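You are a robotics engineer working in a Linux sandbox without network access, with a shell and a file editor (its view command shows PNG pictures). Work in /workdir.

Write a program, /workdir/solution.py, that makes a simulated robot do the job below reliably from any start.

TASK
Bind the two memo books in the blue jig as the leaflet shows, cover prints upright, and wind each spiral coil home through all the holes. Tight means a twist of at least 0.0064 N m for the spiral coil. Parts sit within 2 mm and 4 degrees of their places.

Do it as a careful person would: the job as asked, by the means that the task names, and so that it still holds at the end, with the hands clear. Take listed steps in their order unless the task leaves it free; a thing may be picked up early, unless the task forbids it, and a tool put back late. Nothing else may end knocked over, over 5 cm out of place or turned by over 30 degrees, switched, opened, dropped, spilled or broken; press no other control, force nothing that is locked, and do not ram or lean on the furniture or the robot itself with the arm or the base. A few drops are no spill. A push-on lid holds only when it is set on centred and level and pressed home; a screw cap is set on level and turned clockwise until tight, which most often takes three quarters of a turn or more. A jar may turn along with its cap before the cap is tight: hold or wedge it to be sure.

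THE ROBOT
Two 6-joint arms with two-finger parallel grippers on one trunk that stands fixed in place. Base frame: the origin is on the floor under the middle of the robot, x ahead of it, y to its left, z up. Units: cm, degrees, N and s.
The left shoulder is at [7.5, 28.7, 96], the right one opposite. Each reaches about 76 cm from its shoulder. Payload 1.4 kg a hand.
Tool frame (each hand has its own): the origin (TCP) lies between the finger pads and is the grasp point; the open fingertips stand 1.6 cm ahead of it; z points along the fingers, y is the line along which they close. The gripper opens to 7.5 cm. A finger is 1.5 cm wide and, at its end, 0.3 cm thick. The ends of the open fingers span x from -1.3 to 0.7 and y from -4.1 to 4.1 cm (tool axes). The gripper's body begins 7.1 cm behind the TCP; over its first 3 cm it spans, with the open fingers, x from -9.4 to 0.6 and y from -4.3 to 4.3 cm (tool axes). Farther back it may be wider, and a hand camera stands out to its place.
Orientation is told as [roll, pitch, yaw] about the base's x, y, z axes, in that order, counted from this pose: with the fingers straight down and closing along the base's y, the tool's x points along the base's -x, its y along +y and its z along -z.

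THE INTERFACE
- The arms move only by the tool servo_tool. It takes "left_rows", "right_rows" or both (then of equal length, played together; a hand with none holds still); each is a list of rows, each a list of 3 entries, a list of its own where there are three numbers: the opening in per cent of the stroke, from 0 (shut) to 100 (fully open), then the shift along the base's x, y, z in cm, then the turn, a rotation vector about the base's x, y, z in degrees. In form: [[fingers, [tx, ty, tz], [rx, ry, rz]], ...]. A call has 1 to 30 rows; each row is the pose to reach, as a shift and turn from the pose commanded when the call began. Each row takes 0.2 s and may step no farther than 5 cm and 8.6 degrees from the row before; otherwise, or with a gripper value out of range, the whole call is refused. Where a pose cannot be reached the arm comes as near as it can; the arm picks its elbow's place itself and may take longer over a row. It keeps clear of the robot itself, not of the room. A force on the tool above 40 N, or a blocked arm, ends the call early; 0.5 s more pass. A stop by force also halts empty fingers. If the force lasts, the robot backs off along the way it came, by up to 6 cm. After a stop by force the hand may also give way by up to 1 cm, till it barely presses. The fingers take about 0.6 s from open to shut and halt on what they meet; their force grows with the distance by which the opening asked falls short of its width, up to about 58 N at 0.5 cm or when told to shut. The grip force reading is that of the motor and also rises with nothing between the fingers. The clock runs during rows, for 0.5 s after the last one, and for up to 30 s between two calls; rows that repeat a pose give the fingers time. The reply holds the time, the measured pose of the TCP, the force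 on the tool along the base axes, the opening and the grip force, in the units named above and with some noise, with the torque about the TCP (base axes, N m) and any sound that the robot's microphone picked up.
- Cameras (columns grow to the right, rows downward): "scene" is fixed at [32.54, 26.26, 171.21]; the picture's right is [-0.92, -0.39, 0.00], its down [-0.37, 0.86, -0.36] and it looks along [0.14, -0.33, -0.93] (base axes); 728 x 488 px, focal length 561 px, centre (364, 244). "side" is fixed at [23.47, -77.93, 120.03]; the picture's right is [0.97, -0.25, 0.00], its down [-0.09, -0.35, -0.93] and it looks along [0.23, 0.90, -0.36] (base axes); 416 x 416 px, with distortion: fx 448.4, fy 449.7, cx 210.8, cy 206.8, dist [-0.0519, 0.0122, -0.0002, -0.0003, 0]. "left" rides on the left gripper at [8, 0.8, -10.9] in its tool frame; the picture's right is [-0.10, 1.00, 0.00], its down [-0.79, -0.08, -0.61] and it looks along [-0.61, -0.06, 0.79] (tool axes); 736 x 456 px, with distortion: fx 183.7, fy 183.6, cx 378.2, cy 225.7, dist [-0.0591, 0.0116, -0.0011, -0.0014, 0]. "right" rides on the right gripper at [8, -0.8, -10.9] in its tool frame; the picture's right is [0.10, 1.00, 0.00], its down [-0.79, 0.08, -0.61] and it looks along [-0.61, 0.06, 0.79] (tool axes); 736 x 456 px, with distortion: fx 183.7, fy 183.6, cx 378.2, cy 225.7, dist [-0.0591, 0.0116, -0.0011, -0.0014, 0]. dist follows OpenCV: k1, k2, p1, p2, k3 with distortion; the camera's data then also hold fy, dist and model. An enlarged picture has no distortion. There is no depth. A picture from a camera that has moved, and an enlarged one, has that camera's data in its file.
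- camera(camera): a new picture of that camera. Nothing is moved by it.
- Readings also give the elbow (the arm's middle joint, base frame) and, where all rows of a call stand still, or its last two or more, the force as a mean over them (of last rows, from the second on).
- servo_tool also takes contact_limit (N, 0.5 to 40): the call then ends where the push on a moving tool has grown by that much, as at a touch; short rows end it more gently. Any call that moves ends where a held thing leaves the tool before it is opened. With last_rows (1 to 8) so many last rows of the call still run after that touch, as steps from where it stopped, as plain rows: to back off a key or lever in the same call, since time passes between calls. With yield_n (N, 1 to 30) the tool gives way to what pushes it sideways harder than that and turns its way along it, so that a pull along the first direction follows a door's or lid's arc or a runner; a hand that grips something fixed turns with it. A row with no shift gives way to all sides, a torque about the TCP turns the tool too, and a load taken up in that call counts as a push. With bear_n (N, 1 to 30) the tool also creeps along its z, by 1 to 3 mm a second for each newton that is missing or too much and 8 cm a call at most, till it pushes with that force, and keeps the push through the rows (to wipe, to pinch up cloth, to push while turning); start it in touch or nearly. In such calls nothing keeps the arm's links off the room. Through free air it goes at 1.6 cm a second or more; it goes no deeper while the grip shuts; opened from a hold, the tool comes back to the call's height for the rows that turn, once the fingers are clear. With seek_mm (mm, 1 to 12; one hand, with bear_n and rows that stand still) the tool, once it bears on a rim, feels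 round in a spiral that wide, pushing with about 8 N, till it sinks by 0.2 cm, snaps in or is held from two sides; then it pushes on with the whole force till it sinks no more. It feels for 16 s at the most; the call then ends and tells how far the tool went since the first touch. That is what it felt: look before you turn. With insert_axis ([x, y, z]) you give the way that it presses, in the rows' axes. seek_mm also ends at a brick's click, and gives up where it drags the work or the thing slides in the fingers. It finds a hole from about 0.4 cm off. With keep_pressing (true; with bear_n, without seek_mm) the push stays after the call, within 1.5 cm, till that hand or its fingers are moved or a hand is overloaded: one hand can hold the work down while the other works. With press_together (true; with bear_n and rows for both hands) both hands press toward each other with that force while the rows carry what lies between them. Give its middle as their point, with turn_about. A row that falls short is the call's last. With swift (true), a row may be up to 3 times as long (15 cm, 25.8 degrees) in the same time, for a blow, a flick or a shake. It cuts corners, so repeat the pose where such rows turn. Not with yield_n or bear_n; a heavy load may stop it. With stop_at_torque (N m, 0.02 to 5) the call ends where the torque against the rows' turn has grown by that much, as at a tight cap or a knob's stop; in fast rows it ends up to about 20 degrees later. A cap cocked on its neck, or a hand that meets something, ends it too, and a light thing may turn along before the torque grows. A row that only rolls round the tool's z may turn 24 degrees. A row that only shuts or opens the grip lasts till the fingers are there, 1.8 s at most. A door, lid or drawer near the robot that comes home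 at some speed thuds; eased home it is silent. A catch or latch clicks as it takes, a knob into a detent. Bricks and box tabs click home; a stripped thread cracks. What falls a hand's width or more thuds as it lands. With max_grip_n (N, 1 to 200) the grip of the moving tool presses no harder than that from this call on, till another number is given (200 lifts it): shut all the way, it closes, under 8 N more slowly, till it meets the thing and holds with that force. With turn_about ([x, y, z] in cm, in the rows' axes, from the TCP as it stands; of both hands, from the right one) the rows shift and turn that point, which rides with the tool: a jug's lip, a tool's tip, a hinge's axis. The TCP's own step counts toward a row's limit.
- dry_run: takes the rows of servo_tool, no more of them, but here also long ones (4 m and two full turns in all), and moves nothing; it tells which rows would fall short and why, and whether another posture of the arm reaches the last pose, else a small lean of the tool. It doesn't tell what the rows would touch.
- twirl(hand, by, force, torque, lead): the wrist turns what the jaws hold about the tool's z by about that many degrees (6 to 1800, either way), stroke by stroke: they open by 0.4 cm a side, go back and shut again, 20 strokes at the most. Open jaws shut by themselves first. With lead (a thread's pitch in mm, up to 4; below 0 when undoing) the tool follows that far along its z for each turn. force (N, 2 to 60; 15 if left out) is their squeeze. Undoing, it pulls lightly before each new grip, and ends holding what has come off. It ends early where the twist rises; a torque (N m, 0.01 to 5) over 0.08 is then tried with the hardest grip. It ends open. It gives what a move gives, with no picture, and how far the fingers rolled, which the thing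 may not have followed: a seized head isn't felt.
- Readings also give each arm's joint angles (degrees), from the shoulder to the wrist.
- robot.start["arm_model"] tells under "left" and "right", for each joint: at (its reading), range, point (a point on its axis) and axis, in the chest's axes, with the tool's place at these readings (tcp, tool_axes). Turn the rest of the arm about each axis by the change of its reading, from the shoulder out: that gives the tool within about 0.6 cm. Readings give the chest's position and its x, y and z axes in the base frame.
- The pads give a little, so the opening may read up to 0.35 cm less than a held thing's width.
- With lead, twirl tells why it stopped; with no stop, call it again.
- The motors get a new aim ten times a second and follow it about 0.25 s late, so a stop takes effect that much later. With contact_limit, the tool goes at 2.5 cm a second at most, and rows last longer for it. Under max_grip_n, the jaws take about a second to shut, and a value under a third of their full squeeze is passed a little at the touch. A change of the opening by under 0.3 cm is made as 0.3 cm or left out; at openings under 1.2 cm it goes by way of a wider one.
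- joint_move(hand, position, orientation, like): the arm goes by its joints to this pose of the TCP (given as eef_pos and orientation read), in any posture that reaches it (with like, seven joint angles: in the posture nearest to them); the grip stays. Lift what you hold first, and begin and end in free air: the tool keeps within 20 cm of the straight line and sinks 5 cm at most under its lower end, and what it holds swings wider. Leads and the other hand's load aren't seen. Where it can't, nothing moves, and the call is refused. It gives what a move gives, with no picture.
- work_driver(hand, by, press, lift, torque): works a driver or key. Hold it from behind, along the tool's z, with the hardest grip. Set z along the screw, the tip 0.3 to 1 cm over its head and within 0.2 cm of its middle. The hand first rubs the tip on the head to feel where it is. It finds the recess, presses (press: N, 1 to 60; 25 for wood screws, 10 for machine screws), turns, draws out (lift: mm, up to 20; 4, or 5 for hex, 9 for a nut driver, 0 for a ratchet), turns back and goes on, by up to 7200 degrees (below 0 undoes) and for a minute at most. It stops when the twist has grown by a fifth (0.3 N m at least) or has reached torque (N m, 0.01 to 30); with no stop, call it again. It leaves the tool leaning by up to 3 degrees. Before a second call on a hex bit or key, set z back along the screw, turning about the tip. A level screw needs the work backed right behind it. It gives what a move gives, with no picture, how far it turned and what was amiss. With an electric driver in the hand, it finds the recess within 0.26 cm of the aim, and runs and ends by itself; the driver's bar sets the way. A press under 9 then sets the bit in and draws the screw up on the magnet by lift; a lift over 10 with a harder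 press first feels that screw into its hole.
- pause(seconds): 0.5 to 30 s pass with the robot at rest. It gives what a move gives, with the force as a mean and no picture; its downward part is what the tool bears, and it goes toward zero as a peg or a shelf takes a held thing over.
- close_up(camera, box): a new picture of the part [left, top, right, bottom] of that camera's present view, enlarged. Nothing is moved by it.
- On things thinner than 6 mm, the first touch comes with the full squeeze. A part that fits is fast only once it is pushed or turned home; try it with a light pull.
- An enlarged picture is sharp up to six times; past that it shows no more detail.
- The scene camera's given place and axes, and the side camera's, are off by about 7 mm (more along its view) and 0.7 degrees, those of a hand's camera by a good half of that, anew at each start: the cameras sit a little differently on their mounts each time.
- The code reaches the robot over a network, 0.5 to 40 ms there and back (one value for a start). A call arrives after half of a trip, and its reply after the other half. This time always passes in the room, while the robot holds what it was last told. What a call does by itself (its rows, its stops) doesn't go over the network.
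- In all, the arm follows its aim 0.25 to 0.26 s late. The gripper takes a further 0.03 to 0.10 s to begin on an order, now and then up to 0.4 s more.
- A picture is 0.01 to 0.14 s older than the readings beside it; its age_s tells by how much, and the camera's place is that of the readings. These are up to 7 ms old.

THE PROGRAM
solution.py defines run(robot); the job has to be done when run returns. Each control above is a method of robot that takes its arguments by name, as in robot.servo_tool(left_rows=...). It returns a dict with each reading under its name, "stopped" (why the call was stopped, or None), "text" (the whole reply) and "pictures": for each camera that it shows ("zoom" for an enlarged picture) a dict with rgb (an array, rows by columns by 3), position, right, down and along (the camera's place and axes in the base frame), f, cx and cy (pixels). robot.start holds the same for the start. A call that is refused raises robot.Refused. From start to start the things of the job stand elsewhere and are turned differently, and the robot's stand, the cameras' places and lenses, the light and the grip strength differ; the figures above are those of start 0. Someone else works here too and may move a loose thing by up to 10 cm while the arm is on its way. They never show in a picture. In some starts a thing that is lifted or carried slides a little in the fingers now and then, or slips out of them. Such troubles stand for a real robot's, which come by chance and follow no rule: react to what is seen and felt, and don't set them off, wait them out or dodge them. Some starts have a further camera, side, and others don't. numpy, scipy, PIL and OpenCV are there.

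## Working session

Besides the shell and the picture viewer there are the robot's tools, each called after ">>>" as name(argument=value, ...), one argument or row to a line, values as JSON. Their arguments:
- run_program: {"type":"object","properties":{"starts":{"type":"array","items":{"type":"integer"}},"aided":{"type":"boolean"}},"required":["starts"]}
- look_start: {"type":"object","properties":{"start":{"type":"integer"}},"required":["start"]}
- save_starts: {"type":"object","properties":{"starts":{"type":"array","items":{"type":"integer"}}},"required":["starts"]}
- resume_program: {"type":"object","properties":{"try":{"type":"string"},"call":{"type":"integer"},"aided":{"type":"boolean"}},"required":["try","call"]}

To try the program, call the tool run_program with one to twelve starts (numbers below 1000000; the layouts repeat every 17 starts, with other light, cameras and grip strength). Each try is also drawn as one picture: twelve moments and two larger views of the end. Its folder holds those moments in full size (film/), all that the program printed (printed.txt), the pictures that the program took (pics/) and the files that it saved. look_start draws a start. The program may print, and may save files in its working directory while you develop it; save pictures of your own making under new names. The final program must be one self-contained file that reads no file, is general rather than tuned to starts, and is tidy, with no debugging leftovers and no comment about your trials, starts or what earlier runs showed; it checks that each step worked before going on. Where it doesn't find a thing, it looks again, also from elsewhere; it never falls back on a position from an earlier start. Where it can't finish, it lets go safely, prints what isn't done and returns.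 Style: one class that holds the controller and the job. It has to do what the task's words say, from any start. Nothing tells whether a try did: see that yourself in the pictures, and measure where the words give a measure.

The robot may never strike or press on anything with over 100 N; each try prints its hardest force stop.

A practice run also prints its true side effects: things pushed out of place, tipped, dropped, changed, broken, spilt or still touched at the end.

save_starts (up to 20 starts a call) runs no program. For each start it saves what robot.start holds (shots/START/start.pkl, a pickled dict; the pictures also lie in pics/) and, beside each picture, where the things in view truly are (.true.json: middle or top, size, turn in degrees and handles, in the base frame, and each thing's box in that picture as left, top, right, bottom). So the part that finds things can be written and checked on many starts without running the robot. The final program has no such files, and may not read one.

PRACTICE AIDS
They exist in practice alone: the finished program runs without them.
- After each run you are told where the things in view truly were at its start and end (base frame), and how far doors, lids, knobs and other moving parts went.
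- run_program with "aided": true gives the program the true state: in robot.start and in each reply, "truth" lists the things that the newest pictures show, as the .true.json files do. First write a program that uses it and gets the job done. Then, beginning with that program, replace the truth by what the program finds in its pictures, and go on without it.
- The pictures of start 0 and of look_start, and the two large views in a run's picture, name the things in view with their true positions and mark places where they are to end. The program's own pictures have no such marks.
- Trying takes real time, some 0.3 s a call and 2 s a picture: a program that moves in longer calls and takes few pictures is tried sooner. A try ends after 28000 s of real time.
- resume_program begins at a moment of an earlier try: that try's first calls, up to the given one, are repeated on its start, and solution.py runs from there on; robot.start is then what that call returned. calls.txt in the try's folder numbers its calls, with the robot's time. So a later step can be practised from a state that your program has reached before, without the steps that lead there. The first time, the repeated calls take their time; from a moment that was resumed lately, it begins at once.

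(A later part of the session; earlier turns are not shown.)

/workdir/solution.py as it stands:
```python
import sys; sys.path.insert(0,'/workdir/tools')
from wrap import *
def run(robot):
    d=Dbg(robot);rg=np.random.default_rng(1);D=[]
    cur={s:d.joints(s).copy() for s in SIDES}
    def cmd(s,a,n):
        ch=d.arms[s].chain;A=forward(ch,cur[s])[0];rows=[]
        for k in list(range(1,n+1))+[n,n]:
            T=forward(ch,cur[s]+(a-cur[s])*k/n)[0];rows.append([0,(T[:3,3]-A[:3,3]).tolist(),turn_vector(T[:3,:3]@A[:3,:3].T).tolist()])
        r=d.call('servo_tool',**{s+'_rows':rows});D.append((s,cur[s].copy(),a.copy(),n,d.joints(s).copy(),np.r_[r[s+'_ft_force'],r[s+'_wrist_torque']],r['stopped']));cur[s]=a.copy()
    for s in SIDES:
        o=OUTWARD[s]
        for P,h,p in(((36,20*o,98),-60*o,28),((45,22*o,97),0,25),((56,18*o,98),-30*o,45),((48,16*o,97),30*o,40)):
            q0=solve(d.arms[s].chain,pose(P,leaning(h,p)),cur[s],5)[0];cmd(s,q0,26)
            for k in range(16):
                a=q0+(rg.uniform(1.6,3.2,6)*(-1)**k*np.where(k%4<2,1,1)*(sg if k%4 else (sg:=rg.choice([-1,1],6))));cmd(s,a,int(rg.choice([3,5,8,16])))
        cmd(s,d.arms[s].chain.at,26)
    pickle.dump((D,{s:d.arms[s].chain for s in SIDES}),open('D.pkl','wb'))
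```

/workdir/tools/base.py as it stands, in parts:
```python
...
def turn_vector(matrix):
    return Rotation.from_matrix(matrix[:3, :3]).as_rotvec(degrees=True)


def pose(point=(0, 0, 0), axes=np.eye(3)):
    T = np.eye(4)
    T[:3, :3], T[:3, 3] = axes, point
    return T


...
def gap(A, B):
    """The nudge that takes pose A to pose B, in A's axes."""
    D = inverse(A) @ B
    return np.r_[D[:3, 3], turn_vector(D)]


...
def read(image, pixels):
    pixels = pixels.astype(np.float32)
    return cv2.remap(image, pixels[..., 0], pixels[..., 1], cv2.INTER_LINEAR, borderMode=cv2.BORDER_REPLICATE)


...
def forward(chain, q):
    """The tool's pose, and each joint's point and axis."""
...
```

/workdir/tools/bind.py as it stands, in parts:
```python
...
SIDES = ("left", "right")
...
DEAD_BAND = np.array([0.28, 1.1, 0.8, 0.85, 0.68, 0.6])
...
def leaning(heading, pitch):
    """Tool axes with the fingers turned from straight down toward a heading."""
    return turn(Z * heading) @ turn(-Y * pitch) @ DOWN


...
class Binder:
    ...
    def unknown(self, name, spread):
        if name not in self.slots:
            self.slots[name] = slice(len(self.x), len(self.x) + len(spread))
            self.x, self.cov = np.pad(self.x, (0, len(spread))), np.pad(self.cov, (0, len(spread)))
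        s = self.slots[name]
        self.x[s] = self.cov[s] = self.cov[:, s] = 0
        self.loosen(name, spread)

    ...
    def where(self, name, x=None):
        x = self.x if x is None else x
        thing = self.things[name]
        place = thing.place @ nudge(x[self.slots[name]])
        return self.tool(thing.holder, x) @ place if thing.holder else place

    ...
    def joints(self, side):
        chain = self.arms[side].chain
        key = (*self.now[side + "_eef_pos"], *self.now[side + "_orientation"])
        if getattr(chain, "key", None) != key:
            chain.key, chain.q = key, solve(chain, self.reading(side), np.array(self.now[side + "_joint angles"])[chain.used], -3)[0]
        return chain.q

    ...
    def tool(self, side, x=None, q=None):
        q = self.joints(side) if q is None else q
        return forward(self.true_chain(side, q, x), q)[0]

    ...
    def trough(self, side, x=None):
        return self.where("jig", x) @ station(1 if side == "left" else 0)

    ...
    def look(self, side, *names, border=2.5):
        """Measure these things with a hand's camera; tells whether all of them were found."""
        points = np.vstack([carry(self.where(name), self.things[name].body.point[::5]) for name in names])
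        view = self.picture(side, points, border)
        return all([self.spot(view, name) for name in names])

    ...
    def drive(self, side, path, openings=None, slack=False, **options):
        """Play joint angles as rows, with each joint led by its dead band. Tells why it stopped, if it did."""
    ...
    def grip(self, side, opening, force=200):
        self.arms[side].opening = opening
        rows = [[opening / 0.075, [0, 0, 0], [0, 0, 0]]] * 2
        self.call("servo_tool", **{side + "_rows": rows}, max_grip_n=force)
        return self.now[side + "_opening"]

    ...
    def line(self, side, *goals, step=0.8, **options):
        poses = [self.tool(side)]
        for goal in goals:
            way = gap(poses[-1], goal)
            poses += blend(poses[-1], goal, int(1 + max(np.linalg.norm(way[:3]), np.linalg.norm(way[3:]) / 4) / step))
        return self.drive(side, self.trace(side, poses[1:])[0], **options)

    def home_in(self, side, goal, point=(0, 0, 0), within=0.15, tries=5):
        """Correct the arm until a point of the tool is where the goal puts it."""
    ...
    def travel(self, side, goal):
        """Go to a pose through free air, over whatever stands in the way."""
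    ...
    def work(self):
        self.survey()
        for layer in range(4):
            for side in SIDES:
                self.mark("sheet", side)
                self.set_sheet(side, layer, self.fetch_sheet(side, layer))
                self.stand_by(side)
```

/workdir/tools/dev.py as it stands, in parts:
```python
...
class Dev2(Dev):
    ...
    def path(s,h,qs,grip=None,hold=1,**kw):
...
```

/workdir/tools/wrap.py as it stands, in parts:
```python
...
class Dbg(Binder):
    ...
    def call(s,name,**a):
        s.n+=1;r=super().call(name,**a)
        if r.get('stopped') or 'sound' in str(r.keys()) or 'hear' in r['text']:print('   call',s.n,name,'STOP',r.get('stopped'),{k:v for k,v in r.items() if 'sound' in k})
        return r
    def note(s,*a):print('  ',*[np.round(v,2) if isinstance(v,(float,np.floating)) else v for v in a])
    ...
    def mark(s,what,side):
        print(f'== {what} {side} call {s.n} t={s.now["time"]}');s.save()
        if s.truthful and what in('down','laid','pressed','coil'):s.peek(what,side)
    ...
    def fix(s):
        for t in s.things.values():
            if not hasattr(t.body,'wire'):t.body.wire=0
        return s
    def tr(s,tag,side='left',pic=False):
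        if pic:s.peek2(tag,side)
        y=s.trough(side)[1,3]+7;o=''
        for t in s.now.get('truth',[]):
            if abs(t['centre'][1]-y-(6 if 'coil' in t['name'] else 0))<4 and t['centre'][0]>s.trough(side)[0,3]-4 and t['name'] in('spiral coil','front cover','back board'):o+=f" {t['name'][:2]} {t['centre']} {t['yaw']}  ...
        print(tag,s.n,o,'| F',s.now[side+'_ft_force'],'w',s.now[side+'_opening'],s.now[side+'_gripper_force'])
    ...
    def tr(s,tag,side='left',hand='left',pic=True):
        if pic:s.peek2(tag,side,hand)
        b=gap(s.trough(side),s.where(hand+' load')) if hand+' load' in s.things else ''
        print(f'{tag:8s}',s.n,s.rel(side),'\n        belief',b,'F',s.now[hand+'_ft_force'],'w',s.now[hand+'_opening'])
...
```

```bash
cd /workdir; cat tools/bind.py
```

```text
from base import *

SIDES = ("left", "right")
OUTWARD = {"left": 1, "right": -1}
OTHER = {"left": "right", "right": "left"}
DOWN = np.diag([-1.0, 1, -1])
DEAD_BAND = np.array([0.28, 1.1, 0.8, 0.85, 0.68, 0.6])
WANDER = 0.45
LENS = np.array([8, 0, -10.9])


def leaning(heading, pitch):
    """Tool axes with the fingers turned from straight down toward a heading."""
    return turn(Z * heading) @ turn(-Y * pitch) @ DOWN


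def blend(A, B, count):
    step = gap(A, B)
    return [A @ nudge(step * (k + 1) / count) for k in range(count)]


def shifted(T, shift):
    return pose(shift) @ T


class Trouble(Exception):
    pass


class Binder:
    def __init__(self, robot):
        self.robot, self.now = robot, dict(robot.start)
        self.arms, self.things, self.slots = {}, {}, {}
        self.x, self.cov = np.zeros(0), np.zeros((0, 0))
        self.taken = dict.fromkeys(SIDES, 0)
        self.laid = dict.fromkeys(SIDES, 0)
        self.pegged = [-4, 4]
        for side in SIDES:
            lens = view_of(robot.start["pictures"][side])
            self.arms[side] = Record(chain=chain_of(robot.start, side), lead=np.zeros(6), opening=7.5, lens=lens,
                                     mount=inverse(self.reading(side)) @ lens.place, table=None)
            self.arms[side].seen = self.joints(side)
            self.unknown(side, [2] * 5 + [4] + [WANDER] * 6 + [0.4] * 3)
            self.unknown(side + " mount", [0.3] * 6)

    # ------------------------------------------------------------ what is believed

    def unknown(self, name, spread):
        if name not in self.slots:
            self.slots[name] = slice(len(self.x), len(self.x) + len(spread))
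            self.x, self.cov = np.pad(self.x, (0, len(spread))), np.pad(self.cov, (0, len(spread)))
        s = self.slots[name]
        self.x[s] = self.cov[s] = self.cov[:, s] = 0
        self.loosen(name, spread)

    def loosen(self, name, spread):
        self.cov[self.slots[name], self.slots[name]] += np.diag(np.square(spread))

    def expect(self, name, body, place, spread, holder=None):
        self.things[name] = Record(body=body, place=place, holder=holder)
        self.unknown(name, spread)

    def where(self, name, x=None):
        x = self.x if x is None else x
        thing = self.things[name]
        place = thing.place @ nudge(x[self.slots[name]])
        return self.tool(thing.holder, x) @ place if thing.holder else place

    def reading(self, side):
        angles = Rotation.from_euler("xyz", self.now[side + "_orientation"], degrees=True)
        return pose(self.now[side + "_eef_pos"], angles.as_matrix() @ DOWN)

    def joints(self, side):
        chain = self.arms[side].chain
        key = (*self.now[side + "_eef_pos"], *self.now[side + "_orientation"])
        if getattr(chain, "key", None) != key:
            chain.key, chain.q = key, solve(chain, self.reading(side), np.array(self.now[side + "_joint angles"])[chain.used], -3)[0]
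        return chain.q

    def kept(self, side, q):
        """How much of the arm's local error, as last seen, still holds at q."""
        return np.exp(-np.sum((q - self.arms[side].seen) ** 2) / 55 ** 2)

    def true_chain(self, side, q, x=None):
        chain, e = self.arms[side].chain, (self.x if x is None else x)[self.slots[side]]
        return Record(at=chain.at - e[:6] - self.kept(side, q) * e[6:12], points=chain.points + e[12:],
                      tool=shifted(chain.tool, e[12:]), axes=chain.axes, limits=chain.limits)

    def tool(self, side, x=None, q=None):
        q = self.joints(side) if q is None else q
        return forward(self.true_chain(side, q, x), q)[0]

    def camera(self, side, x=None):
        x = self.x if x is None else x
        return self.tool(side, x) @ self.arms[side].mount @ nudge(x[self.slots[side + " mount"]])

    def age(self, side):
        arm, q = self.arms[side], self.joints(side)
        if np.abs(q - arm.seen).max() > 0.15:
            kept, s = self.kept(side, q), slice(self.slots[side].start + 6, self.slots[side].start + 12)
            self.x[s] *= kept
            self.cov[s] *= kept
            self.cov[:, s] *= kept
            self.cov[s, s] += np.eye(6) * (WANDER ** 2 * (1 - kept ** 2) + 0.06 ** 2)
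            arm.seen = q

    # ------------------------------------------------------------ seeing

    def call(self, name, **arguments):
        reply = getattr(self.robot, name)(**arguments)
        self.now.update(reply)
        return reply

    def picture(self, side, points=None, border=2.0):
        """A picture by a hand's camera, enlarged to these points of the room if any are given."""
        arm = self.arms[side]
        if points is None:
            view = view_of(self.call("camera", camera=side)["pictures"][side])
        else:
            seen = carry(inverse(self.camera(side)), points)
            seen = seen[seen[:, 2] > np.maximum(2, 0.4 * np.abs(seen[:, :2]).max(1))]
            if not len(seen):
                return self.picture(side)
            pixels, rim = project(arm.lens, seen), border * arm.lens.f / seen[:, 2:]
            low = np.clip((pixels - rim).min(0), 0, arm.lens.size - 60)
            high = np.clip((pixels + rim).max(0), low + 60, arm.lens.size)
            view = view_of(self.call("close_up", camera=side, box=[*map(float, low), *map(float, high)])["pictures"]["zoom"])
        if arm.table is None:
            ground = np.array([(x, y, 74) for x in np.arange(32, 56, 0.7) for y in np.arange(-20, 30, 0.7)])
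            arm.table = table_chroma(view, carry(inverse(view.place), ground))
        view.table, view.side = arm.table, side
        T = view.place @ inverse(arm.mount)
        self.now[side + "_eef_pos"] = T[:3, 3]
        self.now[side + "_orientation"] = Rotation.from_matrix(T[:3, :3] @ DOWN).as_euler("xyz", degrees=True)
        for each in SIDES:
            self.age(each)
        return view

    def trough(self, side, x=None):
        return self.where("jig", x) @ station(1 if side == "left" else 0)

    def seat(self, side, layer):
        return self.trough(side) @ pose((-sum(THICK[:layer]) - THICK[layer] / 2, 6.4, 0))

    def scenery(self, without=()):
        """The bodies on the table and the hands, with their poses."""
        found = {name: (thing.body, self.where(name)) for name, thing in self.things.items()}
        for side in SIDES:
            found[side + " hand"] = (solid(hand_parts(self.now[side + "_opening"]), 99), self.tool(side))
            if self.laid[side]:
                stack = box((-sum(THICK[:self.laid[side]]), 0), (0, 12.75), (0, 7.6))
                found[side + " stack"] = (solid([(stack, sheet_tint(side, self.laid[side] - 1))], 99), self.trough(side))
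        return [item for name, item in found.items() if name not in without]

    def weigh(self, view, body, place, others, least=0.3, near=None):
        """Fit a body to a picture, starting from its believed pose, and take the result into the belief."""
        def seen(x):
            return inverse(self.camera(view.side, x)) @ place(x)
        T0, C = seen(self.x), inverse(self.camera(view.side))
        pivot = pose(body.point.mean(0) * (1 - (body.wire > 0) * (X + Y)))
        H = slopes(lambda x: gap(T0 @ pivot, seen(x) @ pivot), self.x)[1]
        rough = np.diag(np.square([0.015] * 3 + [0.1] * 3))
        spread = H @ self.cov @ H.T + rough
        search = 1.5 * spread + 4 * rough
        if near is not None:
            search = np.linalg.inv(np.linalg.inv(search) + np.diag(1 / np.square(near)))
        hiding = [(other, C @ at, 0.25) for other, at in others]
        v, G, share = settle([(view, body, lambda v: T0 @ pivot @ nudge(v) @ inverse(pivot), lambda v: hiding)], np.zeros(6), search)
        pull = (G + np.linalg.inv(search)) @ v
        mix = np.linalg.inv(np.eye(6) + G @ spread)
        surprise = float(v @ np.linalg.solve(spread + 4 * rough, v))
        good = share >= least and surprise < 60
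        self.note_fit(view, body, T0, T0 @ pivot @ nudge(v) @ inverse(pivot), hiding, v, G, share, surprise, good)
        if good:
            gain = self.cov @ H.T @ mix
            self.x = self.x + gain @ pull
            self.cov = self.cov - gain @ G @ H @ self.cov
            self.cov = (self.cov + self.cov.T) / 2
        return good

    def note_fit(self, *a):
        pass

    def spot(self, view, name, **options):
        return self.weigh(view, self.things[name].body, lambda x: self.where(name, x), self.scenery([name]), **options)

    def look(self, side, *names, border=2.5):
        """Measure these things with a hand's camera; tells whether all of them were found."""
        points = np.vstack([carry(self.where(name), self.things[name].body.point[::5]) for name in names])
        view = self.picture(side, points, border)
        return all([self.spot(view, name) for name in names])

    def look_at_fingers(self, side):
        fingers = solid(finger_parts(self.now[side + "_opening"], 2), 0.12)
        keep = (fingers.point[:, 2] > -3.2) & (np.abs(fingers.along[:, 2]) + (fingers.point[:, 2] > 1.5) > 0.3)
        for name in ("point", "along", "one", "other", "tint"):
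            setattr(fingers, name, getattr(fingers, name)[keep])
        view = self.picture(side, carry(self.tool(side), fingers.point), 1.2)
        return self.weigh(view, fingers, lambda x: self.tool(side, x), [])

    def discover(self, view, name, parts, xs, ys, yaws):
        """Search a picture for a thing on the table, and measure it."""
        camera = self.camera(view.side)
        level = self.where("jig")[2, 3] if "jig" in self.things else 74.0
        hand = inverse(camera) @ self.tool(view.side)
        covers = [carry(hand, corners) for corners, _ in finger_parts(self.now[view.side + "_opening"])]
        for score, x, y, yaw in seek(view, camera, solid(parts), level, xs, ys, yaws, covers):
            if score > 0.42:
                self.expect(name, solid(parts), pose((x, y, level), turn(Z * yaw)), [3, 3, 0.15, 0.1, 0.1, 2 if name == "jig" else 8])
                close = self.picture(view.side, carry(self.where(name), self.things[name].body.point))
                if self.spot(close, name, least=0.35, near=[1, 1, 1, 4, 4, 6]):
                    return True
        self.things.pop(name, None)
        return False

    # ------------------------------------------------------------ moving

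    def angles(self, side, goal, q=None, margin=2.0):
        """The joint readings at which the tool truly has a pose, and by how much they miss it."""
        q = self.joints(side) if q is None else q
        for _ in range(2):
            q, miss = solve(self.true_chain(side, q), goal, q, margin)
        return q, miss

    def drive(self, side, path, openings=None, slack=False, **options):
        """Play joint angles as rows, with each joint led by its dead band. Tells why it stopped, if it did."""
        arm = self.arms[side]
        openings = [arm.opening] * len(path) if openings is None else openings
        last, lead = self.joints(side), arm.lead
        aims, turned = [(last + lead, forward(arm.chain, last + lead)[0], arm.opening, last)], last
        for q, opening in zip(path, openings):
            moved = np.abs(q - turned) > 0.05
            lead = np.where(moved, np.sign(q - turned) * DEAD_BAND, 0 if slack else lead)
            turned = np.where(moved, q, turned)
            before, step = aims[-1], gap(aims[-1][1], forward(arm.chain, q + lead)[0])
            count = int(1 + max(np.linalg.norm(step[:3]) / 4.2, np.linalg.norm(step[3:]) / 7.5))
            for k in np.arange(1, count + 1) / count:
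                aim = before[0] + k * (q + lead - before[0])
                aims.append((aim, forward(arm.chain, aim)[0], opening, q))
        aims += aims[-1:] * 2
        for first in range(0, len(aims) - 1, 30):
            origin, part = aims[first][1], aims[first + 1:first + 31]
            rows = [[float(np.clip(opening / 0.075, 0, 100)), (T[:3, 3] - origin[:3, 3]).tolist(),
                     turn_vector(T[:3, :3] @ origin[:3, :3].T).tolist()] for _, T, opening, _ in part]
            stopped = self.call("servo_tool", **{side + "_rows": rows}, **options)["stopped"]
            arm.opening = part[-1][2]
            arm.lead = np.zeros(6) if stopped else part[-1][0] - self.joints(side)
            if stopped:
                return stopped
        arm.lead = np.clip(arm.lead, -DEAD_BAND, DEAD_BAND)
        return None

    def grip(self, side, opening, force=200):
        self.arms[side].opening = opening
        rows = [[opening / 0.075, [0, 0, 0], [0, 0, 0]]] * 2
        self.call("servo_tool", **{side + "_rows": rows}, max_grip_n=force)
        return self.now[side + "_opening"]

    def trace(self, side, poses, q=None):
        """Joint angles along a list of poses, and the worst miss."""
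        path, worst = [], 0
        for T in poses:
            q, miss = self.angles(side, T, q)
            path.append(q)
            worst = max(worst, miss)
        return path, worst

    def line(self, side, *goals, step=0.8, **options):
        poses = [self.tool(side)]
        for goal in goals:
            way = gap(poses[-1], goal)
            poses += blend(poses[-1], goal, int(1 + max(np.linalg.norm(way[:3]), np.linalg.norm(way[3:]) / 4) / step))
        return self.drive(side, self.trace(side, poses[1:])[0], **options)

    def home_in(self, side, goal, point=(0, 0, 0), within=0.15, tries=5):
        """Correct the arm until a point of the tool is where the goal puts it."""
        arm = self.arms[side]
        for _ in range(tries):
            miss = gap(self.tool(side) @ pose(point), goal @ pose(point))
            if np.linalg.norm(miss[:3]) < within and np.linalg.norm(miss[3:]) < 1:
                return True
            q, wanted = self.joints(side), self.angles(side, goal)[0]
            _, points, axes = forward(arm.chain, q)
            lever = np.maximum(8, np.linalg.norm(np.cross(axes, carry(goal, point) - points), axis=1))
            error = np.abs(np.radians(wanted - q)) * lever
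            self.drive(side, [np.where(error >= min(error.max(), within / 2), wanted, q)], slack=True)
        return False

    def obstacles(self, side, without=()):
        """What a hand has to keep clear of: bodies with their poses."""
        found = self.scenery([side + " hand", side + " load", *without])
        found.append((solid([(box((-30, 18), (-60, 60), (60, 93)), ANY)], 99), np.eye(4)))
        if "jig" in self.things:
            room = [box((-60, 40), (-70, 70), (-9, 0)), box((-90, -20), (39.5, 80), (0, 90)),
                    [(x, y, z) for y in (-35, 35) for x, z in ((4.5, 0), (24, 27), (40, 0))]]
            found.append((solid([(corners, ANY) for corners in room], 99), self.where("jig")))
        if "peg board" in self.things and "coils" not in without:
            found += [(solid([(post(0.95, 0, 11), ANY)], 99), self.where("peg board") @ pose(Y * y)) for y in self.pegged]
        return found

    def outline(self, side, opening=None):
        """Points on a hand and what it holds, in the tool's axes."""
        opening = self.now[side + "_opening"] if opening is None else opening
        lens = carry(self.arms[side].mount, box((-1.5, 1.5), (-1.5, 1.5), (-1.5, 1.5)))
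        hand = solid(hand_parts(opening) + [(lens, ANY)], 1.2)
        points = [hand.point, hand.corners, np.linspace((0, 0, -11), LENS, 8)]
        if side + " load" in self.things:
            load = self.things[side + " load"].body
            points.append(carry(inverse(self.tool(side)) @ self.where(side + " load"), load.point[::3]))
        return np.vstack(points)

    @staticmethod
    def room_left(points, poses, obstacles):
        """About the least distance of moving points from the obstacles."""
        points, least = np.vstack([carry(T, points) for T in poses]), np.inf
        for body, place in obstacles:
            local = carry(inverse(place), points)
            least = min([least] + [(local @ p[:, :3].T + p[:, 3]).max(1).min() for p in body.planes])
        return least

    def travel(self, side, goal):
        """Go to a pose through free air, over whatever stands in the way."""
        q0, points, obstacles = self.joints(side), self.outline(side), self.obstacles(side)
        q1, miss = self.angles(side, goal, self.arms[side].chain.at)
        if miss > 1:
            raise Trouble("a pose is out of the %s arm's reach" % side)
        ends = [self.tool(side), self.tool(side, q=q1)]
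        need = min(2.0, self.room_left(points, ends, obstacles) - 0.15)
        best = None
        for up0, up1 in sorted(((a, b) for a in (0, 4, 8, 13) for b in (0, 4, 8, 13)), key=sum):
            stops = [q0] + [self.angles(side, shifted(T, (-0.3 * up, 0, up)), q)[0]
                            for T, q, up in zip(ends, (q0, q1), (up0, up1)) if up] + [q1]
            path = [q for a, b in zip(stops, stops[1:]) for q in np.linspace(a, b, 2 + int(np.linalg.norm(b - a) / 4.5))[1:]]
            room = self.room_left(points, [self.tool(side, q=q) for q in path], obstacles)
            if best is None or room > best[0]:
                best = room, path
            if room >= need:
                break
        self.note("travel", side, "room", best[0], "need", need, up0, up1, "q", q1)
        if best[0] < min(need, 0.3):
            raise Trouble("no free way for the %s arm" % side)
        stopped = self.drive(side, best[1])
        if stopped:
            self.note("stopped", stopped)
        return stopped

    def note(self, *a):
        pass

    def viewpoint(self, side, point, target, below=14):
        """The pose at a point from which the camera sees a target clear of the fingers."""
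        way, pitch = target - point, 0
        heading = np.degrees(np.arctan2(way[1], way[0]))
        for _ in range(4):
            ray = target - carry(pose(point, leaning(heading, pitch)), LENS)
            pitch = np.degrees(np.arctan2(np.hypot(*ray[:2]), -ray[2])) + below - 33
        return pose(point, leaning(heading, pitch))

    def stand_by(self, side, shift=(0, 0, 0)):
        """Wait out of the other hand's way, with a view of the jig."""
        jig = self.where("jig")[:3, 3]
        point = np.array([max(jig[0] - 22, 32), jig[1] + 16 * OUTWARD[side], jig[2] + 27]) + shift
        self.travel(side, self.viewpoint(side, point, jig + (0, -2 * OUTWARD[side], 4)))

    # ------------------------------------------------------------ the job

    def survey(self):
        for side in SIDES:
            self.travel(side, pose((35, 13 * OUTWARD[side], 102), leaning(0, 28)))
        for side in SIDES:
            view = self.picture(side)
            self.look_at_fingers(side)
            if "jig" not in self.things:
                self.discover(view, "jig", jig_parts(), (35, 75), (-20, 30), (-6, 0, 6))
            else:
                self.spot(view, "jig")
        jig = self.where("jig")[:3, 3]
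        for side in SIDES:
            out = OUTWARD[side]
            self.travel(side, pose(jig + (-9, 9 * out, 20), turn(-Y * 20) @ leaning(-90 * out, 30)))
            self.look(side, "jig", border=5)
            self.grip(side, 2.4)
            self.look_at_fingers(side)
            self.stand_by(side)
            view = self.picture(side)
            self.spot(view, "jig")
            xs, yaws = (jig[0] - 28, jig[0] + 2), np.arange(-63, 64, 9)
            self.discover(view, side + " rack", rack_parts(side, 0), xs, jig[1] + np.sort(np.array([5, 38]) * out), yaws)
            if "peg board" not in self.things:
                self.discover(view, "peg board", board_parts(), xs, jig[1] + np.array([-25, 25]), yaws)

    def plan_sheet(self, side, layer):
        """The grasp (in the sheet's axes) and the tilt that suit both the rack and the jig."""
        out, best = OUTWARD[side], None
        hand = self.outline(side, 2.4)
        rack = self.where(side + " rack") @ slot(layer)
        at_rack, at_jig = self.obstacles(side, [side + " rack"]), self.obstacles(side, ["jig", side + " stack"])
        for tilt in (-14, -10, -18, -22):
            seat = self.seat(side, layer) @ pose(axes=turn(Y * (tilt - LEAN)))
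            for lean in (28, 35, 20):
                for along in (1, 0, 2, -1, 3, -2, 4, -3):
                    grasp = pose((0, along * out, 7.1), leaning(-90 * out, lean))
                    there = [rack @ grasp, shifted(rack @ grasp, 4 * Z)]
                    here = [seat @ grasp, shifted(seat @ grasp, (1.5, 0, 4)), shifted(seat @ grasp, (3.5, 0, 1.5))]
                    room = min(self.room_left(hand, there, at_rack), self.room_left(hand, here, at_jig))
                    cost = 3 * max(0, 1.8 - room) + abs(tilt + 14) / 8 + abs(lean - 28) / 15 + abs(along - 1) / 5
                    if best is None or cost < best[0]:
                        cost += 10 * self.trace(side, there + here, self.arms[side].chain.at)[1]
                        if best is None or cost < best[0]:
                            best = cost, grasp, tilt, (lean, along, room)
        self.note("plan", side, layer, best[0], best[2:])
        return best[1:3]

    def fetch_sheet(self, side, layer):
        name = side + " rack"
        grasp, tilt = self.plan_sheet(side, layer)
        self.grip(side, 2.4)
        goal = lambda up: shifted(self.where(name) @ slot(layer) @ grasp, up * Z)
        self.travel(side, goal(5))
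        self.loosen(name, [0.15, 0.15, 0, 0, 0, 1])
        self.look(side, name)
        self.line(side, goal(2.6))
        self.look(side, name)
        self.line(side, goal(0), step=0.6)
        self.home_in(side, goal(0), within=0.2, tries=3)
        held = inverse(self.tool(side)) @ self.where(name) @ slot(layer)
        self.mark("closing", side)
        width = self.grip(side, 0, 25)
        self.note("width", width, "held", gap(inverse(grasp), held))
        normal = Y * np.sign(held[1, 0])
        held = pose(held[:3, 3] * (1, 0, 1), np.c_[normal, unit(held[:3, 1] * (1, 0, 1)), np.cross(normal, unit(held[:3, 1] * (1, 0, 1)))])
        self.expect(side + " load", solid([sheet_part(side, layer)]), held, [0.05, 0.15, 0.15, 1, 0.7, 0.7], side)
        self.taken[side] = layer + 1
        self.things[name].body = solid(rack_parts(side, layer + 1))
        self.line(side, shifted(self.tool(side), 4 * Z), step=0.6)
        self.mark("lifted", side)
        return tilt

    def mark(self, *a):
        pass

    def set_sheet(self, side, layer, tilt):
        load, thick = side + " load", THICK[layer]

        def goal(front, up):
            """The tool's pose with the sheet's rear lower edge so far from its seat."""
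            edge = self.seat(side, layer) @ pose((thick / 2 - front, 0, up), turn(Y * (tilt - LEAN))) @ pose(-X * thick / 2)
            return edge @ inverse(self.where(load)) @ self.tool(side)

        slant = np.radians(LEAN - tilt)
        free = 1.24 - sum(THICK[:layer]) - thick / np.cos(slant)
        floor = max(thick * np.sin(slant), 0.64 - free / np.tan(slant))
        self.travel(side, goal(1.5, 5.5))
        self.loosen(load, [0.02, 0.2, 0.2, 2, 0.3, 0.3])
        self.look(side, "jig")
        self.line(side, goal(0.7, 3.6))
        self.look(side, "jig", load)
        self.look(OTHER[side], "jig", load)
        self.mark("over", side)
        self.home_in(side, goal(0.35, 3.3), point=(inverse(self.tool(side)) @ self.where(load))[:3, 3])
        self.line(side, goal(-0.05, 2.2), goal(-0.15, floor - 0.15), step=0.4)
        self.note("down", gap(self.seat(side, layer), self.where(load)), "floor", floor)
        self.mark("down", side)
        axes, seat = self.tool(side)[:3, :3], self.seat(side, layer)
        back = np.array([0, OUTWARD[side], 0])
        along = (inverse(seat) @ self.tool(side) @ pose(1.6 * Z))[1, 3]

        def fingertip(offset, front, up, y=along):
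            return pose(carry(seat, (-front, y, up)) - axes @ (back * offset + 1.6 * Z), axes)

        self.grip(side, 1.25)
        self.things.pop(load)
        last = np.arcsin((1.4 - thick) / 6.7)
        arc = [fingertip(-0.62, thick / 2 + r * np.sin(a), r * np.cos(a))
               for a, r in zip(np.linspace(slant, last, 4)[1:], (6.2, 6.5, 6.7))]
        self.line(side, *arc, fingertip(-0.62, 0.9 - thick / 2, 7.8), fingertip(-0.62, 1.5, 9.3), step=0.5)
        self.laid[side] = layer + 1
        self.mark("laid", side)
        self.grip(side, 0, 25)
        self.line(side, fingertip(0.3, 1.8, 8, 0), fingertip(0.3, 1.1, 3.4, 0), step=1.0)
        self.line(side, fingertip(0.3, thick / 2 - 0.3, 3.2, 0), fingertip(0.3, thick / 2 - 0.3, 2.9, -0.2), step=0.3)
        self.note("pressed", carry(inverse(seat) @ self.tool(side), 0.3 * back + 1.6 * Z), self.now[side + "_ft_force"])
        self.line(side, fingertip(0.3, 1.3, 3.4, 0), fingertip(0.3, 2.2, 9.5, 0), step=1.0)
        self.mark("pressed", side)

    def work(self):
        self.survey()
        for layer in range(4):
            for side in SIDES:
                self.mark("sheet", side)
                self.set_sheet(side, layer, self.fetch_sheet(side, layer))
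                self.stand_by(side)
```

```bash
cd /workdir; cat tools/wrap.py; cat tools/fm.py; cat tools/lg.sh; cat runs/015_start10/solution.py; cat runs/019_start10/solution.py
```

```text
import pickle, time, os
import bind
from bind import *
np.set_printoptions(precision=2,suppress=True,linewidth=220)
KEEP=('arms','things','slots','x','cov','taken','laid','pegged','n','k')
class Dbg(Binder):
    n=0;k=0;truthful=True
    def __init__(s,robot,state=None):
        if state is None:super().__init__(robot)
        else:
            s.robot=robot;s.__dict__.update(pickle.load(open(state,'rb')));s.now.update(robot.start)
    def call(s,name,**a):
        s.n+=1;r=super().call(name,**a)
        if r.get('stopped') or 'sound' in str(r.keys()) or 'hear' in r['text']:print('   call',s.n,name,'STOP',r.get('stopped'),{k:v for k,v in r.items() if 'sound' in k})
        return r
    def note(s,*a):print('  ',*[np.round(v,2) if isinstance(v,(float,np.floating)) else v for v in a])
    def note_fit(s,view,body,T0,T,hiding,v,G,share,surprise,good):
        s.k+=1;im=((view.rgb/255.)**.75*255).astype('u1')
        for TT,col in((T0,(255,255,0)),(T,(255,0,0) if good else (255,0,255))):
            for u,w in edge_points(view,body,TT,hiding,600 if TT is T else 150)[1]:cv2.circle(im,(int(round(u)),int(round(w))),1,col,-1)
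        cv2.putText(im,str(s.k),(5,25),0,.9,(255,255,255),2)
        cv2.imwrite(f'fit{s.k:03d}.jpg',im[...,::-1])
        name=next((n for n,t in s.things.items() if t.body is body),'other')
        print(f'   fit{s.k} {view.side[0]} {name}',v,'sd',np.sqrt(np.diag(np.linalg.inv(G+np.eye(6)*.05))),f'share {share:.2f} surprise {surprise:.0f}','' if good else 'BAD')
    def save(s):
        pickle.dump({k:v for k,v in s.__dict__.items() if k not in('robot','note_fit')}|{'now':{k:v for k,v in s.now.items() if k!='pictures'}},open(f'state{s.n}.pkl','wb'))
    def mark(s,what,side):
        print(f'== {what} {side} call {s.n} t={s.now["time"]}');s.save()
        if s.truthful and what in('down','laid','pressed','coil'):s.peek(what,side)
    def peek(s,what,side,name='jig'):
        v=s.picture(OTHER[side],carry(s.trough(side),box((-2,1),(-1,15),(0,12))),1)
        cv2.imwrite(f'peek{s.n:03d}_{what}.jpg',v.rgb[...,::-1])
        J=s.where('jig')[:3,3]
        for t in s.now.get('truth',[]):
            if np.abs(np.array(t['centre'][:2])-s.trough(side)[:2,3]-[0,7]).max()<8:print('      truth',t['name'],t['centre'],t.get('yaw'),t.get('tilt'))
    def snap(s,side,name,points,border=1.):
        v=s.picture(side,points,border);cv2.imwrite(name+'.png',v.rgb[...,::-1])
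        pickle.dump((v,s.camera(side),s.tool(side),{n:s.where(n) for n in s.things},s.now.get('truth')),open(name+'.pkl','wb'));return v
    def truth(s,word='coil'):
        for t in s.now.get('truth',[]):
            if word in t['name']:print('      truth',{k:v for k,v in t.items() if k!='box'})
    def fix(s):
        for t in s.things.values():
            if not hasattr(t.body,'wire'):t.body.wire=0
        return s
    def tr(s,tag,side='left',pic=False):
        if pic:s.peek2(tag,side)
        y=s.trough(side)[1,3]+7;o=''
        for t in s.now.get('truth',[]):
            if abs(t['centre'][1]-y-(6 if 'coil' in t['name'] else 0))<4 and t['centre'][0]>s.trough(side)[0,3]-4 and t['name'] in('spiral coil','front cover','back board'):o+=f" {t['name'][:2]} {t['centre']} {t['yaw']} {t['tilt']}"
        print(tag,s.n,o,'| F',s.now[side+'_ft_force'],'w',s.now[side+'_opening'],s.now[side+'_gripper_force'])
    def peek2(s,tag,side):
        v=s.picture(OTHER[side],carry(s.trough(side),box((-2,1),(8,15),(0,17))),1)
        cv2.imwrite(f'peek{s.n:03d}_{tag}.jpg',v.rgb[...,::-1])
    def rel(s,side='left',J=None):
        """true coil bottom in the true trough frame (assuming it leans as the trough)"""
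        T=pose(J or s.J)@station(1 if side=='left' else 0);o=''
        for t in s.now.get('truth',[]):
            c=carry(inverse(T),t['centre'])
            if t['name']=='spiral coil' and abs(c[1]-12.75)<4 and abs(c[0])<4:o+=f"coil {c-4.9*Z} yaw {t['yaw']} tilt {t['tilt']}"
        for t in s.now.get('truth',[]):
            c=carry(inverse(T),t['centre'])
            if t['name'] in('back board','front cover') and abs(c[1]-6.4)<4 and abs(c[0])<4:o+=f" | {t['name'][0]} {c-[0,6.35,3.8]} {t['tilt']}"
        return o
    def tr(s,tag,side='left',hand='left',pic=True):
        if pic:s.peek2(tag,side,hand)
        b=gap(s.trough(side),s.where(hand+' load')) if hand+' load' in s.things else ''
        print(f'{tag:8s}',s.n,s.rel(side),'\n        belief',b,'F',s.now[hand+'_ft_force'],'w',s.now[hand+'_opening'])
    def peek2(s,tag,side,hand='left'):
        v=s.picture(OTHER[hand],carry(s.trough(side),box((-2,1),(10,15),(4,12))),1)
        cv2.imwrite(f'peek{s.n:03d}_{tag}.jpg',v.rgb[...,::-1])
    def at(s,up,az,x=-.62,y=12.8,side='left',hand='left'):
        C=inverse(s.tool(hand))@s.where(hand+' load');f=C[:3,:3].T@Z;az0=np.degrees(np.arctan2(f[1],f[0]))
        return s.trough(side)@pose((x,y,7.6+up),turn(Z*(az-az0)))@inverse(C)
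    def tip(s,hand='left'):return (inverse(s.tool(hand))@s.where(hand+' load'))[:3,3]
    def true(s,name,side='left',hand='left',pic=True):
        if pic:s.picture(hand,carry(s.trough(side),box((-2,1),(0,15),(0,12))),1)
        T=pose(s.J)@station(1 if side=='left' else 0)
        for t in s.now.get('truth',[]):
            c=carry(inverse(T),t['centre'])
            if t['name']==name and abs(c[0])<4 and abs(c[1]-(12.75 if 'coil' in name else 6.4))<4:
                return np.r_[c-([0,0,4.9] if 'coil' in name else [0,6.35,3.8]),t['yaw'],t['tilt']]
        return np.zeros(5)*np.nan
import sys,glob,cv2,numpy as np
# fm.py run cols scale pattern|numbers...
run=sorted(glob.glob(f'/workdir/runs/{sys.argv[1]}*'))[0];cols=int(sys.argv[2]);sc=float(sys.argv[3]);fs=[]
for a in sys.argv[4:]:
    if a.replace('-','').isdigit():
        r=[int(v) for v in a.split('-')];fs+=[f'{run}/fit{k:03d}.jpg' for k in range(r[0],r[-1]+1)]
    else:fs+=sorted(glob.glob(f'{run}/{a}'))
M=[]
for f in fs:
    im=cv2.imread(f)
    if im is None:continue
    k=min(736/im.shape[1],456/im.shape[0])*sc;im=cv2.resize(im,None,fx=k,fy=k,interpolation=cv2.INTER_AREA)
    m=np.zeros((int(456*sc)+2,int(736*sc)+2,3),'u1');m[:im.shape[0],:im.shape[1]]=im;M.append(m)
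M+=[M[0]*0]*(-len(M)%cols)
cv2.imwrite('/workdir/v/a.png',np.vstack([np.hstack(M[i:i+cols]) for i in range(0,len(M),cols)]))
#!/bin/bash
# lg.sh run : short log
cat /workdir/runs/$1*/printed.txt | grep -v -e '   fit.*[0-9] $' -e travel
import sys; sys.path.insert(0,'/workdir/tools')
from wrap import *
def run(robot):
    d=Dbg(robot,'/workdir/runs/013_start10/state244.pkl').fix();s='left';al=40
    d.grip(s,3.6)
    goal=lambda up:d.where('peg board')@pose((0,4,1.2+3.5+up),leaning(-35,al))@pose(-.3*Z)
    d.travel(s,goal(9));d.loosen('peg board',[.5,.5,0,0,0,2]);d.look(s,'peg board')
    d.line(s,goal(3)@pose(-2*Z));d.look(s,'peg board')
    d.expect('coil',coil(),d.where('peg board')@pose((0,4,1.2)),[.15,.15,.4,1,1,.01]);d.look(s,'coil',border=1.5)
    d.line(s,goal(0));d.home_in(s,goal(0));d.look(s,'coil',border=1.5)
    held=inverse(d.tool(s))@d.where('coil');d.things.pop('coil');d.pegged=[-4]
    for F in(3,8):
        print('width',d.grip(s,0,F),d.now['left_gripper_force'],d.now['text'][-300:])
    d.expect('left load',coil(),held,[.15,.2,.3,2,2,.01],s);d.look(s,'left load',border=1.5);d.truth()
    d.line(s,shifted(d.tool(s),4.5*Z),step=.5);d.loosen('left load',[.1,.1,.2,1,1,0]);d.look(s,'left load',border=1.5);d.truth()
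    d.stand_by('right');d.mark('picked',s)
    def over(up,az=-60):
        tip=d.trough(s)@pose((-.6,12.75,7.6+up));C=inverse(d.tool(s))@d.where('left load')
        f=C[:3,:3].T@Z;return tip@pose(axes=turn(Z*(az-np.degrees(np.arctan2(f[1],f[0])))))@inverse(C)
    d.travel(s,over(2.5));d.look(s,'jig','left load');d.line(s,over(.6));d.look(s,'jig','left load');d.look('right','jig','left load')
    d.home_in(s,over(.5),point=(inverse(d.tool(s))@d.where('left load'))[:3,3]);d.mark('coil',s)
    print(gap(d.trough(s),d.where('left load')))
import sys; sys.path.insert(0,'/workdir/tools')
from wrap import *
def run(robot):
    d=Dbg(robot,'/workdir/runs/018_start10/state303.pkl').fix();s='left'
    d.tr('start')
    for az in range(30,-41,-10):
        up=0-(40-az)/360*PITCH
        d.drive(s,d.trace(s,[d.at(up,az+5),d.at(up,az)])[0]);p=[d.reading(s)[:3,3]]
        for k in range(2):d.call('pause',seconds=.5);p.append(d.reading(s)[:3,3])
        print('creep',np.diff(p,axis=0).ravel());d.tr(f'az{az}');d.save()
    d.grip(s,3.2);d.call('pause',seconds=1);d.tr('open')
```

```bash
cd /workdir; cp tools/bind.py tools/bind_v2.py; python3 - <<'E'
import re
s=open('tools/bind.py').read()
s=s.replace('''DEAD_BAND = np.array([0.28, 1.1, 0.8, 0.85, 0.68, 0.6])
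''','''DEAD_BAND = np.array([0.27, 1.08, 0.78, 0.77, 0.69, 0.58])
SAG = np.array([0, -0.1, -0.17, 0, 0, 0])
''')
s=s.replace("lead=np.zeros(6), opening=7.5","way=np.zeros(6), opening=7.5")
s=s.replace("self.arms[side].seen = self.joints(side)\n            self.unknown(side,","self.arms[side].seen = self.arms[side].aim = self.joints(side)\n            self.unknown(side,")
a=s.index("    def drive(");b=s.index("    def grip(")
s=s[:a]+'''    def drive(self, side, path, slack=False, **options):
        """Play joint angles as rows, with each joint led by its dead band. Tells why it stopped, if it did."""
        arm, turned = self.arms[side], self.joints(side)
        aims = [arm.aim]
        for q in path:
            moved = np.abs(q - turned) > (0.01 if slack else 0.2)
            arm.way = np.where(moved, np.sign(q - turned), 0 if slack else arm.way)
            turned, aim = np.where(moved, q, turned), q + SAG + arm.way * DEAD_BAND
            step = gap(forward(arm.chain, aims[-1])[0], forward(arm.chain, aim)[0])
            count = int(1 + max(np.linalg.norm(step[:3]) / 4.2, np.linalg.norm(step[3:]) / 7.5))
            aims += list(np.linspace(aims[-1], aim, count + 1)[1:])
        aims += aims[-1:] * 2
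        for first in range(0, len(aims) - 1, 30):
            origin, *part = [forward(arm.chain, aim)[0] for aim in aims[first:first + 31]]
            rows = [[arm.opening / 0.075, (T[:3, 3] - origin[:3, 3]).tolist(),
                     turn_vector(T[:3, :3] @ origin[:3, :3].T).tolist()] for T in part]
            stopped = self.call("servo_tool", **{side + "_rows": rows}, **options)["stopped"]
            if stopped:
                arm.aim, arm.way = self.joints(side) + SAG, np.zeros(6)
                return stopped
        arm.aim = aims[-1]
        return None

'''+s[b:]
s=s.replace('''        stopped = self.drive(side, best[1])
        if stopped:
            self.note("stopped", stopped)
        return stopped
''','''        stopped = self.drive(side, best[1])
        self.note("resid", self.joints(side) - q1, self.arms[side].way)
        if stopped:
            self.note("stopped", stopped)
        return stopped
''')
open('tools/bind.py','w').write(s)
E
cat > solution.py <<'E'
import sys; sys.path.insert(0,'/workdir/tools')
from wrap import *
def run(robot):
    d=Dbg(robot);d.truthful=False;d.work();d.mark('sheets','left')
E
```

```text
(no output)
```

>>> run_program(
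  starts=[10],
  aided=true,
)

```text
start 10: the program ran to its end; ended at 402 s after 224 calls; force stops 0; side effects: none; picture: runs/033_start10/film.png
truly, at the start (base frame, cm): back board middle [42.5, 27.4, 78.4], turned -106.0 degrees; squared block middle [39.1, 28.4, 78.4], turned -106.0 degrees; ruled block middle [35.6, 29.4, 78.4], turned -106.0 degrees; front cover middle [32.1, 30.3, 78.4], turned -106.0 degrees; back board middle [43.2, -5.5, 78.4], turned -87.0 degrees; squared block middle [39.6, -5.6, 78.4], turned -87.0 degrees; ruled block middle [36.0, -5.8, 78.4], turned -87.0 degrees; front cover middle [32.4, -6.0, 78.4], turned -87.0 degrees; spiral coil middle [37.7, 15.0, 80.1], turned -62.0 degrees; spiral coil middle [41.5, 8.0, 80.1], turned -62.0 degrees; sheet rack middle [37.3, 28.9, 75.3], turned -106.0 degrees; peg board middle [39.6, 11.5, 76.1], turned -62.0 degrees; type galley middle [41.5, -65.5, 74.4], turned -90.0 degrees; sheet rack middle [37.8, -5.7, 75.3], turned -87.0 degrees; leaflet middle [70.1, 8.8, 87.3], turned -90.0 degrees
truly, at the end (base frame, cm): back board middle [52.4, 17.0, 79.3], turned -90.0 degrees; squared block middle [52.1, 17.0, 79.4], turned -90.0 degrees; ruled block middle [51.7, 17.0, 79.5], turned -90.0 degrees; front cover middle [51.4, 17.0, 79.6], turned -90.0 degrees; back board middle [52.4, 1.6, 79.3], turned -90.0 degrees; squared block middle [52.1, 1.6, 79.4], turned -90.0 degrees; ruled block middle [51.7, 1.7, 79.5], turned -90.0 degrees; front cover middle [51.4, 1.6, 79.6], turned -90.0 degrees; spiral coil middle [37.7, 15.0, 80.1], turned -62.0 degrees; spiral coil middle [41.5, 8.0, 80.1], turned -62.0 degrees; sheet rack middle [37.5, 28.8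, 75.3], turned -105.0 degrees; sheet rack middle [37.9, -5.7, 75.3], turned -88.0 degrees; peg board middle [39.6, 11.5, 76.1], turned -62.0 degrees; parts bin middle [12.0, 64.0, 109.3], turned 0.0 degrees
 l left load [-0.03 -0.22 -0.09 -0.1  -0.2   0.03] sd [0.07 0.45 0.71 3.16 0.42 0.49] share 0.31 surprise 1 
   fit61 r jig [ 0.11 -0.31 -0.29 -0.29  0.26 -0.32] sd [0.08 0.05 0.09 0.26 0.99 0.26] share 0.35 surprise 1 
   fit62 r left load [ 0.04  0.32  0.39 -0.12  0.13  0.04] sd [0.19 0.26 0.25 0.43 0.37 0.37] share 0.95 surprise 4 
== over left call 189 t=331.9
   down [ -0.05   0.06   0.46  -0.01 -28.81   0.21] floor 0.62
== down left call 191 t=336.1
== laid left call 193 t=341.8
   pressed [-0.18 -0.1   2.85] [-0.8, 0.4, 2.5]
== pressed left call 197 t=350.9
   travel left room 3.11 need 1.85 0 0 q [  0.1  -22.09 119.68  52.81  66.95 -33.76]
   resid [-0.05 -1.05  0.17 -0.13  0.24  0.14] [-1. -1.  1.  1.  1.  1.]
== sheet right call 198 t=355.3
   plan right 3 0.0 (-14, (28, 1, np.float64(4.169035203499783)))
   travel right room 2.86 need 2.0 0 0 q [ 33.86  17.59 111.15  40.4   65.81 -54.46]
   resid [ 0.11 -0.26  0.47 -0.27  0.07 -0.08] [-1.  1.  1. -1. -1. -1.]
   fit63 r right rack [ 0.01  0.23 -0.14 -0.11 -0.06 -0.09] sd [0.01 0.01 0.03 0.21 0.11 0.08] share 0.75 surprise 1 
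   fit64 r right rack [-0.09  0.11 -0.03 -0.08  0.01  0.18] sd [0.01 0.01 0.02 0.17 0.1  0.08] share 0.78 surprise 3 
== closing right call 204 t=364.9
   width 0.07 held [ 0.01  0.03 -0.04 -0.23  0.08  0.  ]
== lifted right call 206 t=368.9
   travel right room 1.5 need 1.35 0 0 q [ 33.42  45.22  66.86  45.65  73.35 -55.34]
   resid [ 0.05 -0.3  -0.14  0.53  0.03 -0.18] [-1.  1. -1.  1.  1. -1.]
   fit65 r jig [ 0.24 -0.1   0.38 -0.02 -0.22 -0.43] sd [0.02 0.02 0.09 0.22 0.28 0.1 ] share 0.52 surprise 1 
   fit66 r jig [ 0.01  0.   -0.04 -0.08  0.15  0.02] sd [0.03 0.02 0.09 0.24 0.27 0.13] share 0.47 surprise 0 
   fit67 r right load [-0.01 -0.19 -0.21  2.05 -0.2  -0.14] sd [0.06 0.44 0.81 2.79 0.34 0.28] share 0.44 surprise 2 
   fit68 l jig [ 0.18  0.1  -0.15  0.06  0.15  0.21] sd [0.07 0.05 0.08 0.27 0.63 0.25] share 0.42 surprise 1 
   fit69 l right load [-0.03  0.15 -0.25 -1.35  0.13 -0.29] sd [0.18 0.27 0.22 0.42 0.38 0.33] share 0.86 surprise 3 
== over right call 211 t=374.5
   down [ -0.18   0.12   0.64   0.2  -28.76   0.33] floor 0.62
== down right call 217 t=383.4
== laid right call 219 t=388.2
   pressed [-0.16  0.13  3.43] [-0.9, 1.4, 3.5]
== pressed right call 223 t=396.9
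   travel right room 2.95 need 1.8 0 0 q [ 42.59  -4.67 107.12  44.49  91.39   3.61]
   resid [ 0.16 -0.45 -0.27 -1.    0.15  0.04] [ 1. -1.  1. -1.  1.  1.]
== sheets left call 224 t=402.3
```

```bash
cd /workdir; grep resid runs/033_start10/printed.txt | cut -c10-
```

```text
[-0.12 -0.44  0.06 -0.37 -0.23 -0.13] [ 1. -1. -1. -1.  1.  1.]
[-0.22 -0.08 -0.47  0.34 -0.34 -0.43] [ 1. -1. -1. -1.  1.  1.]
[ 0.06  0.19 -0.2  -0.05  0.16  0.02] [-1.  1.  1. -1. -1. -1.]
[ 0.14 -0.76  0.01 -0.09  0.15  0.31] [-1. -1.  1.  1.  1.  1.]
[-0.09 -0.01  0.23 -0.19  0.18  0.06] [ 1.  1. -1. -1. -1. -1.]
[ 0.05 -0.32 -0.25  0.06  0.16 -0.04] [ 1. -1.  1.  1.  1.  1.]
[-0.03 -0.13  0.02  0.35  0.23 -0.28] [-1.  1. -1.  1. -1. -1.]
[0.07 0.49 0.18 0.11 0.07 0.13] [ 1. -1.  1. -1.  1.  1.]
[ 0.41 -0.8  -0.21 -0.06  0.24  0.5 ] [-1. -1.  1.  1.  1.  1.]
[-0.07 -0.09  0.01  0.31  0.21 -0.05] [-1.  1. -1.  1. -1. -1.]
[ 0.13  0.06 -0.76  0.47  0.11 -0.03] [ 1.  1. -1. -1.  1.  1.]
[-0.23 -0.32 -0.18 -0.74 -0.33 -0.26] [ 1. -1.  1. -1.  1.  1.]
[-0.07 -0.13  0.29  0.08 -0.01 -0.28] [-1.  1. -1.  1. -1. -1.]
[ 0.11  0.2  -0.57  0.25  0.07  0.14] [ 1.  1. -1. -1.  1.  1.]
[-0.19 -0.8  -0.25  0.19  0.04 -0.05] [-1. -1.  1.  1.  1.  1.]
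[-0.05  0.19 -0.1   0.12  0.06 -0.05] [-1.  1. -1.  1. -1. -1.]
[-0.02 -0.36  0.06  0.16  0.29 -0.05] [ 1.  1. -1. -1.  1.  1.]
[ 0.01 -0.31 -0.34 -1.27  0.02 -0.16] [ 1. -1.  1. -1.  1.  1.]
[ 0.07  0.09 -0.17  0.2   0.01  0.11] [-1.  1. -1.  1. -1. -1.]
[ 0.13 -0.01 -0.12  0.13  0.17  0.11] [ 1.  1. -1. -1.  1.  1.]
[ 0.08 -0.9  -0.08  0.2   0.15  0.19] [-1. -1.  1.  1.  1.  1.]
[-0.08 -0.06 -0.03  1.31  0.19 -0.06] [-1.  1. -1.  1. -1. -1.]
[-0.11 -0.22 -0.04  0.3   0.12 -0.03] [ 1.  1. -1.  1.  1.  1.]
[-0.11 -0.43  0.05 -1.35  0.09  0.16] [ 1. -1.  1. -1.  1.  1.]
[ 0.02  0.22  0.37  0.2   0.05 -0.13] [-1.  1.  1.  1. -1. -1.]
[ 0.11  0.01  0.01 -0.46  0.02  0.01] [ 1.  1. -1. -1.  1.  1.]
[-0.05 -1.05  0.17 -0.13  0.24  0.14] [-1. -1.  1.  1.  1.  1.]
[ 0.11 -0.26  0.47 -0.27  0.07 -0.08] [-1.  1.  1. -1. -1. -1.]
[ 0.05 -0.3  -0.14  0.53  0.03 -0.18] [-1.  1. -1.  1.  1. -1.]
[ 0.16 -0.45 -0.27 -1.    0.15  0.04] [ 1. -1.  1. -1.  1.  1.]
```

```bash
cd /workdir; cat > solution.py <<'E'
import sys; sys.path.insert(0,'/workdir/tools')
from wrap import *
def run(robot):
    d=Dbg(robot,'/workdir/runs/019_start10/state336.pkl').fix();s='left';d.J=(52,9.5,74)
    for h in SIDES:
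        d.arms[h].aim=d.joints(h)+np.clip(d.arms[h].lead,-DEAD_BAND,DEAD_BAND);d.arms[h].way=np.zeros(6)
    d.things.pop('left load');d.tr('start')
    d.grip(s,4)
    d.line(s,d.tool(s)@pose(-3.5*Z))
    al=60
    def P(sx,yf,low):return d.trough(s)@pose((-.7-sx,12.8+.88+yf-2,low+1.22),leaning(0,al))
    d.travel(s,P(3.5,.8,9.5));d.look(s,'jig');d.line(s,P(1.1,.8,9));d.look(s,'jig');d.home_in(s,P(1.1,.8,9));d.tr('ready');d.mark('ready',s)
    for k in range(3):
        d.line(s,P(1.1,-.25,8.95),step=.3);print('   pos',gap(P(1.1,0,8.95),d.tool(s)));d.tr('in')
        d.line(s,P(-1.6,-.25,8.25),step=.3);print('   pos',gap(P(-1.6,0,8.25),d.tool(s)));d.tr('rubbed')
        d.line(s,P(-1.6,.6,8.3),P(1.4,.6,9.1),P(1.1,.5,9),step=.6);d.tr('back')
    d.mark('end',s)
E
```

```text
(no output)
```

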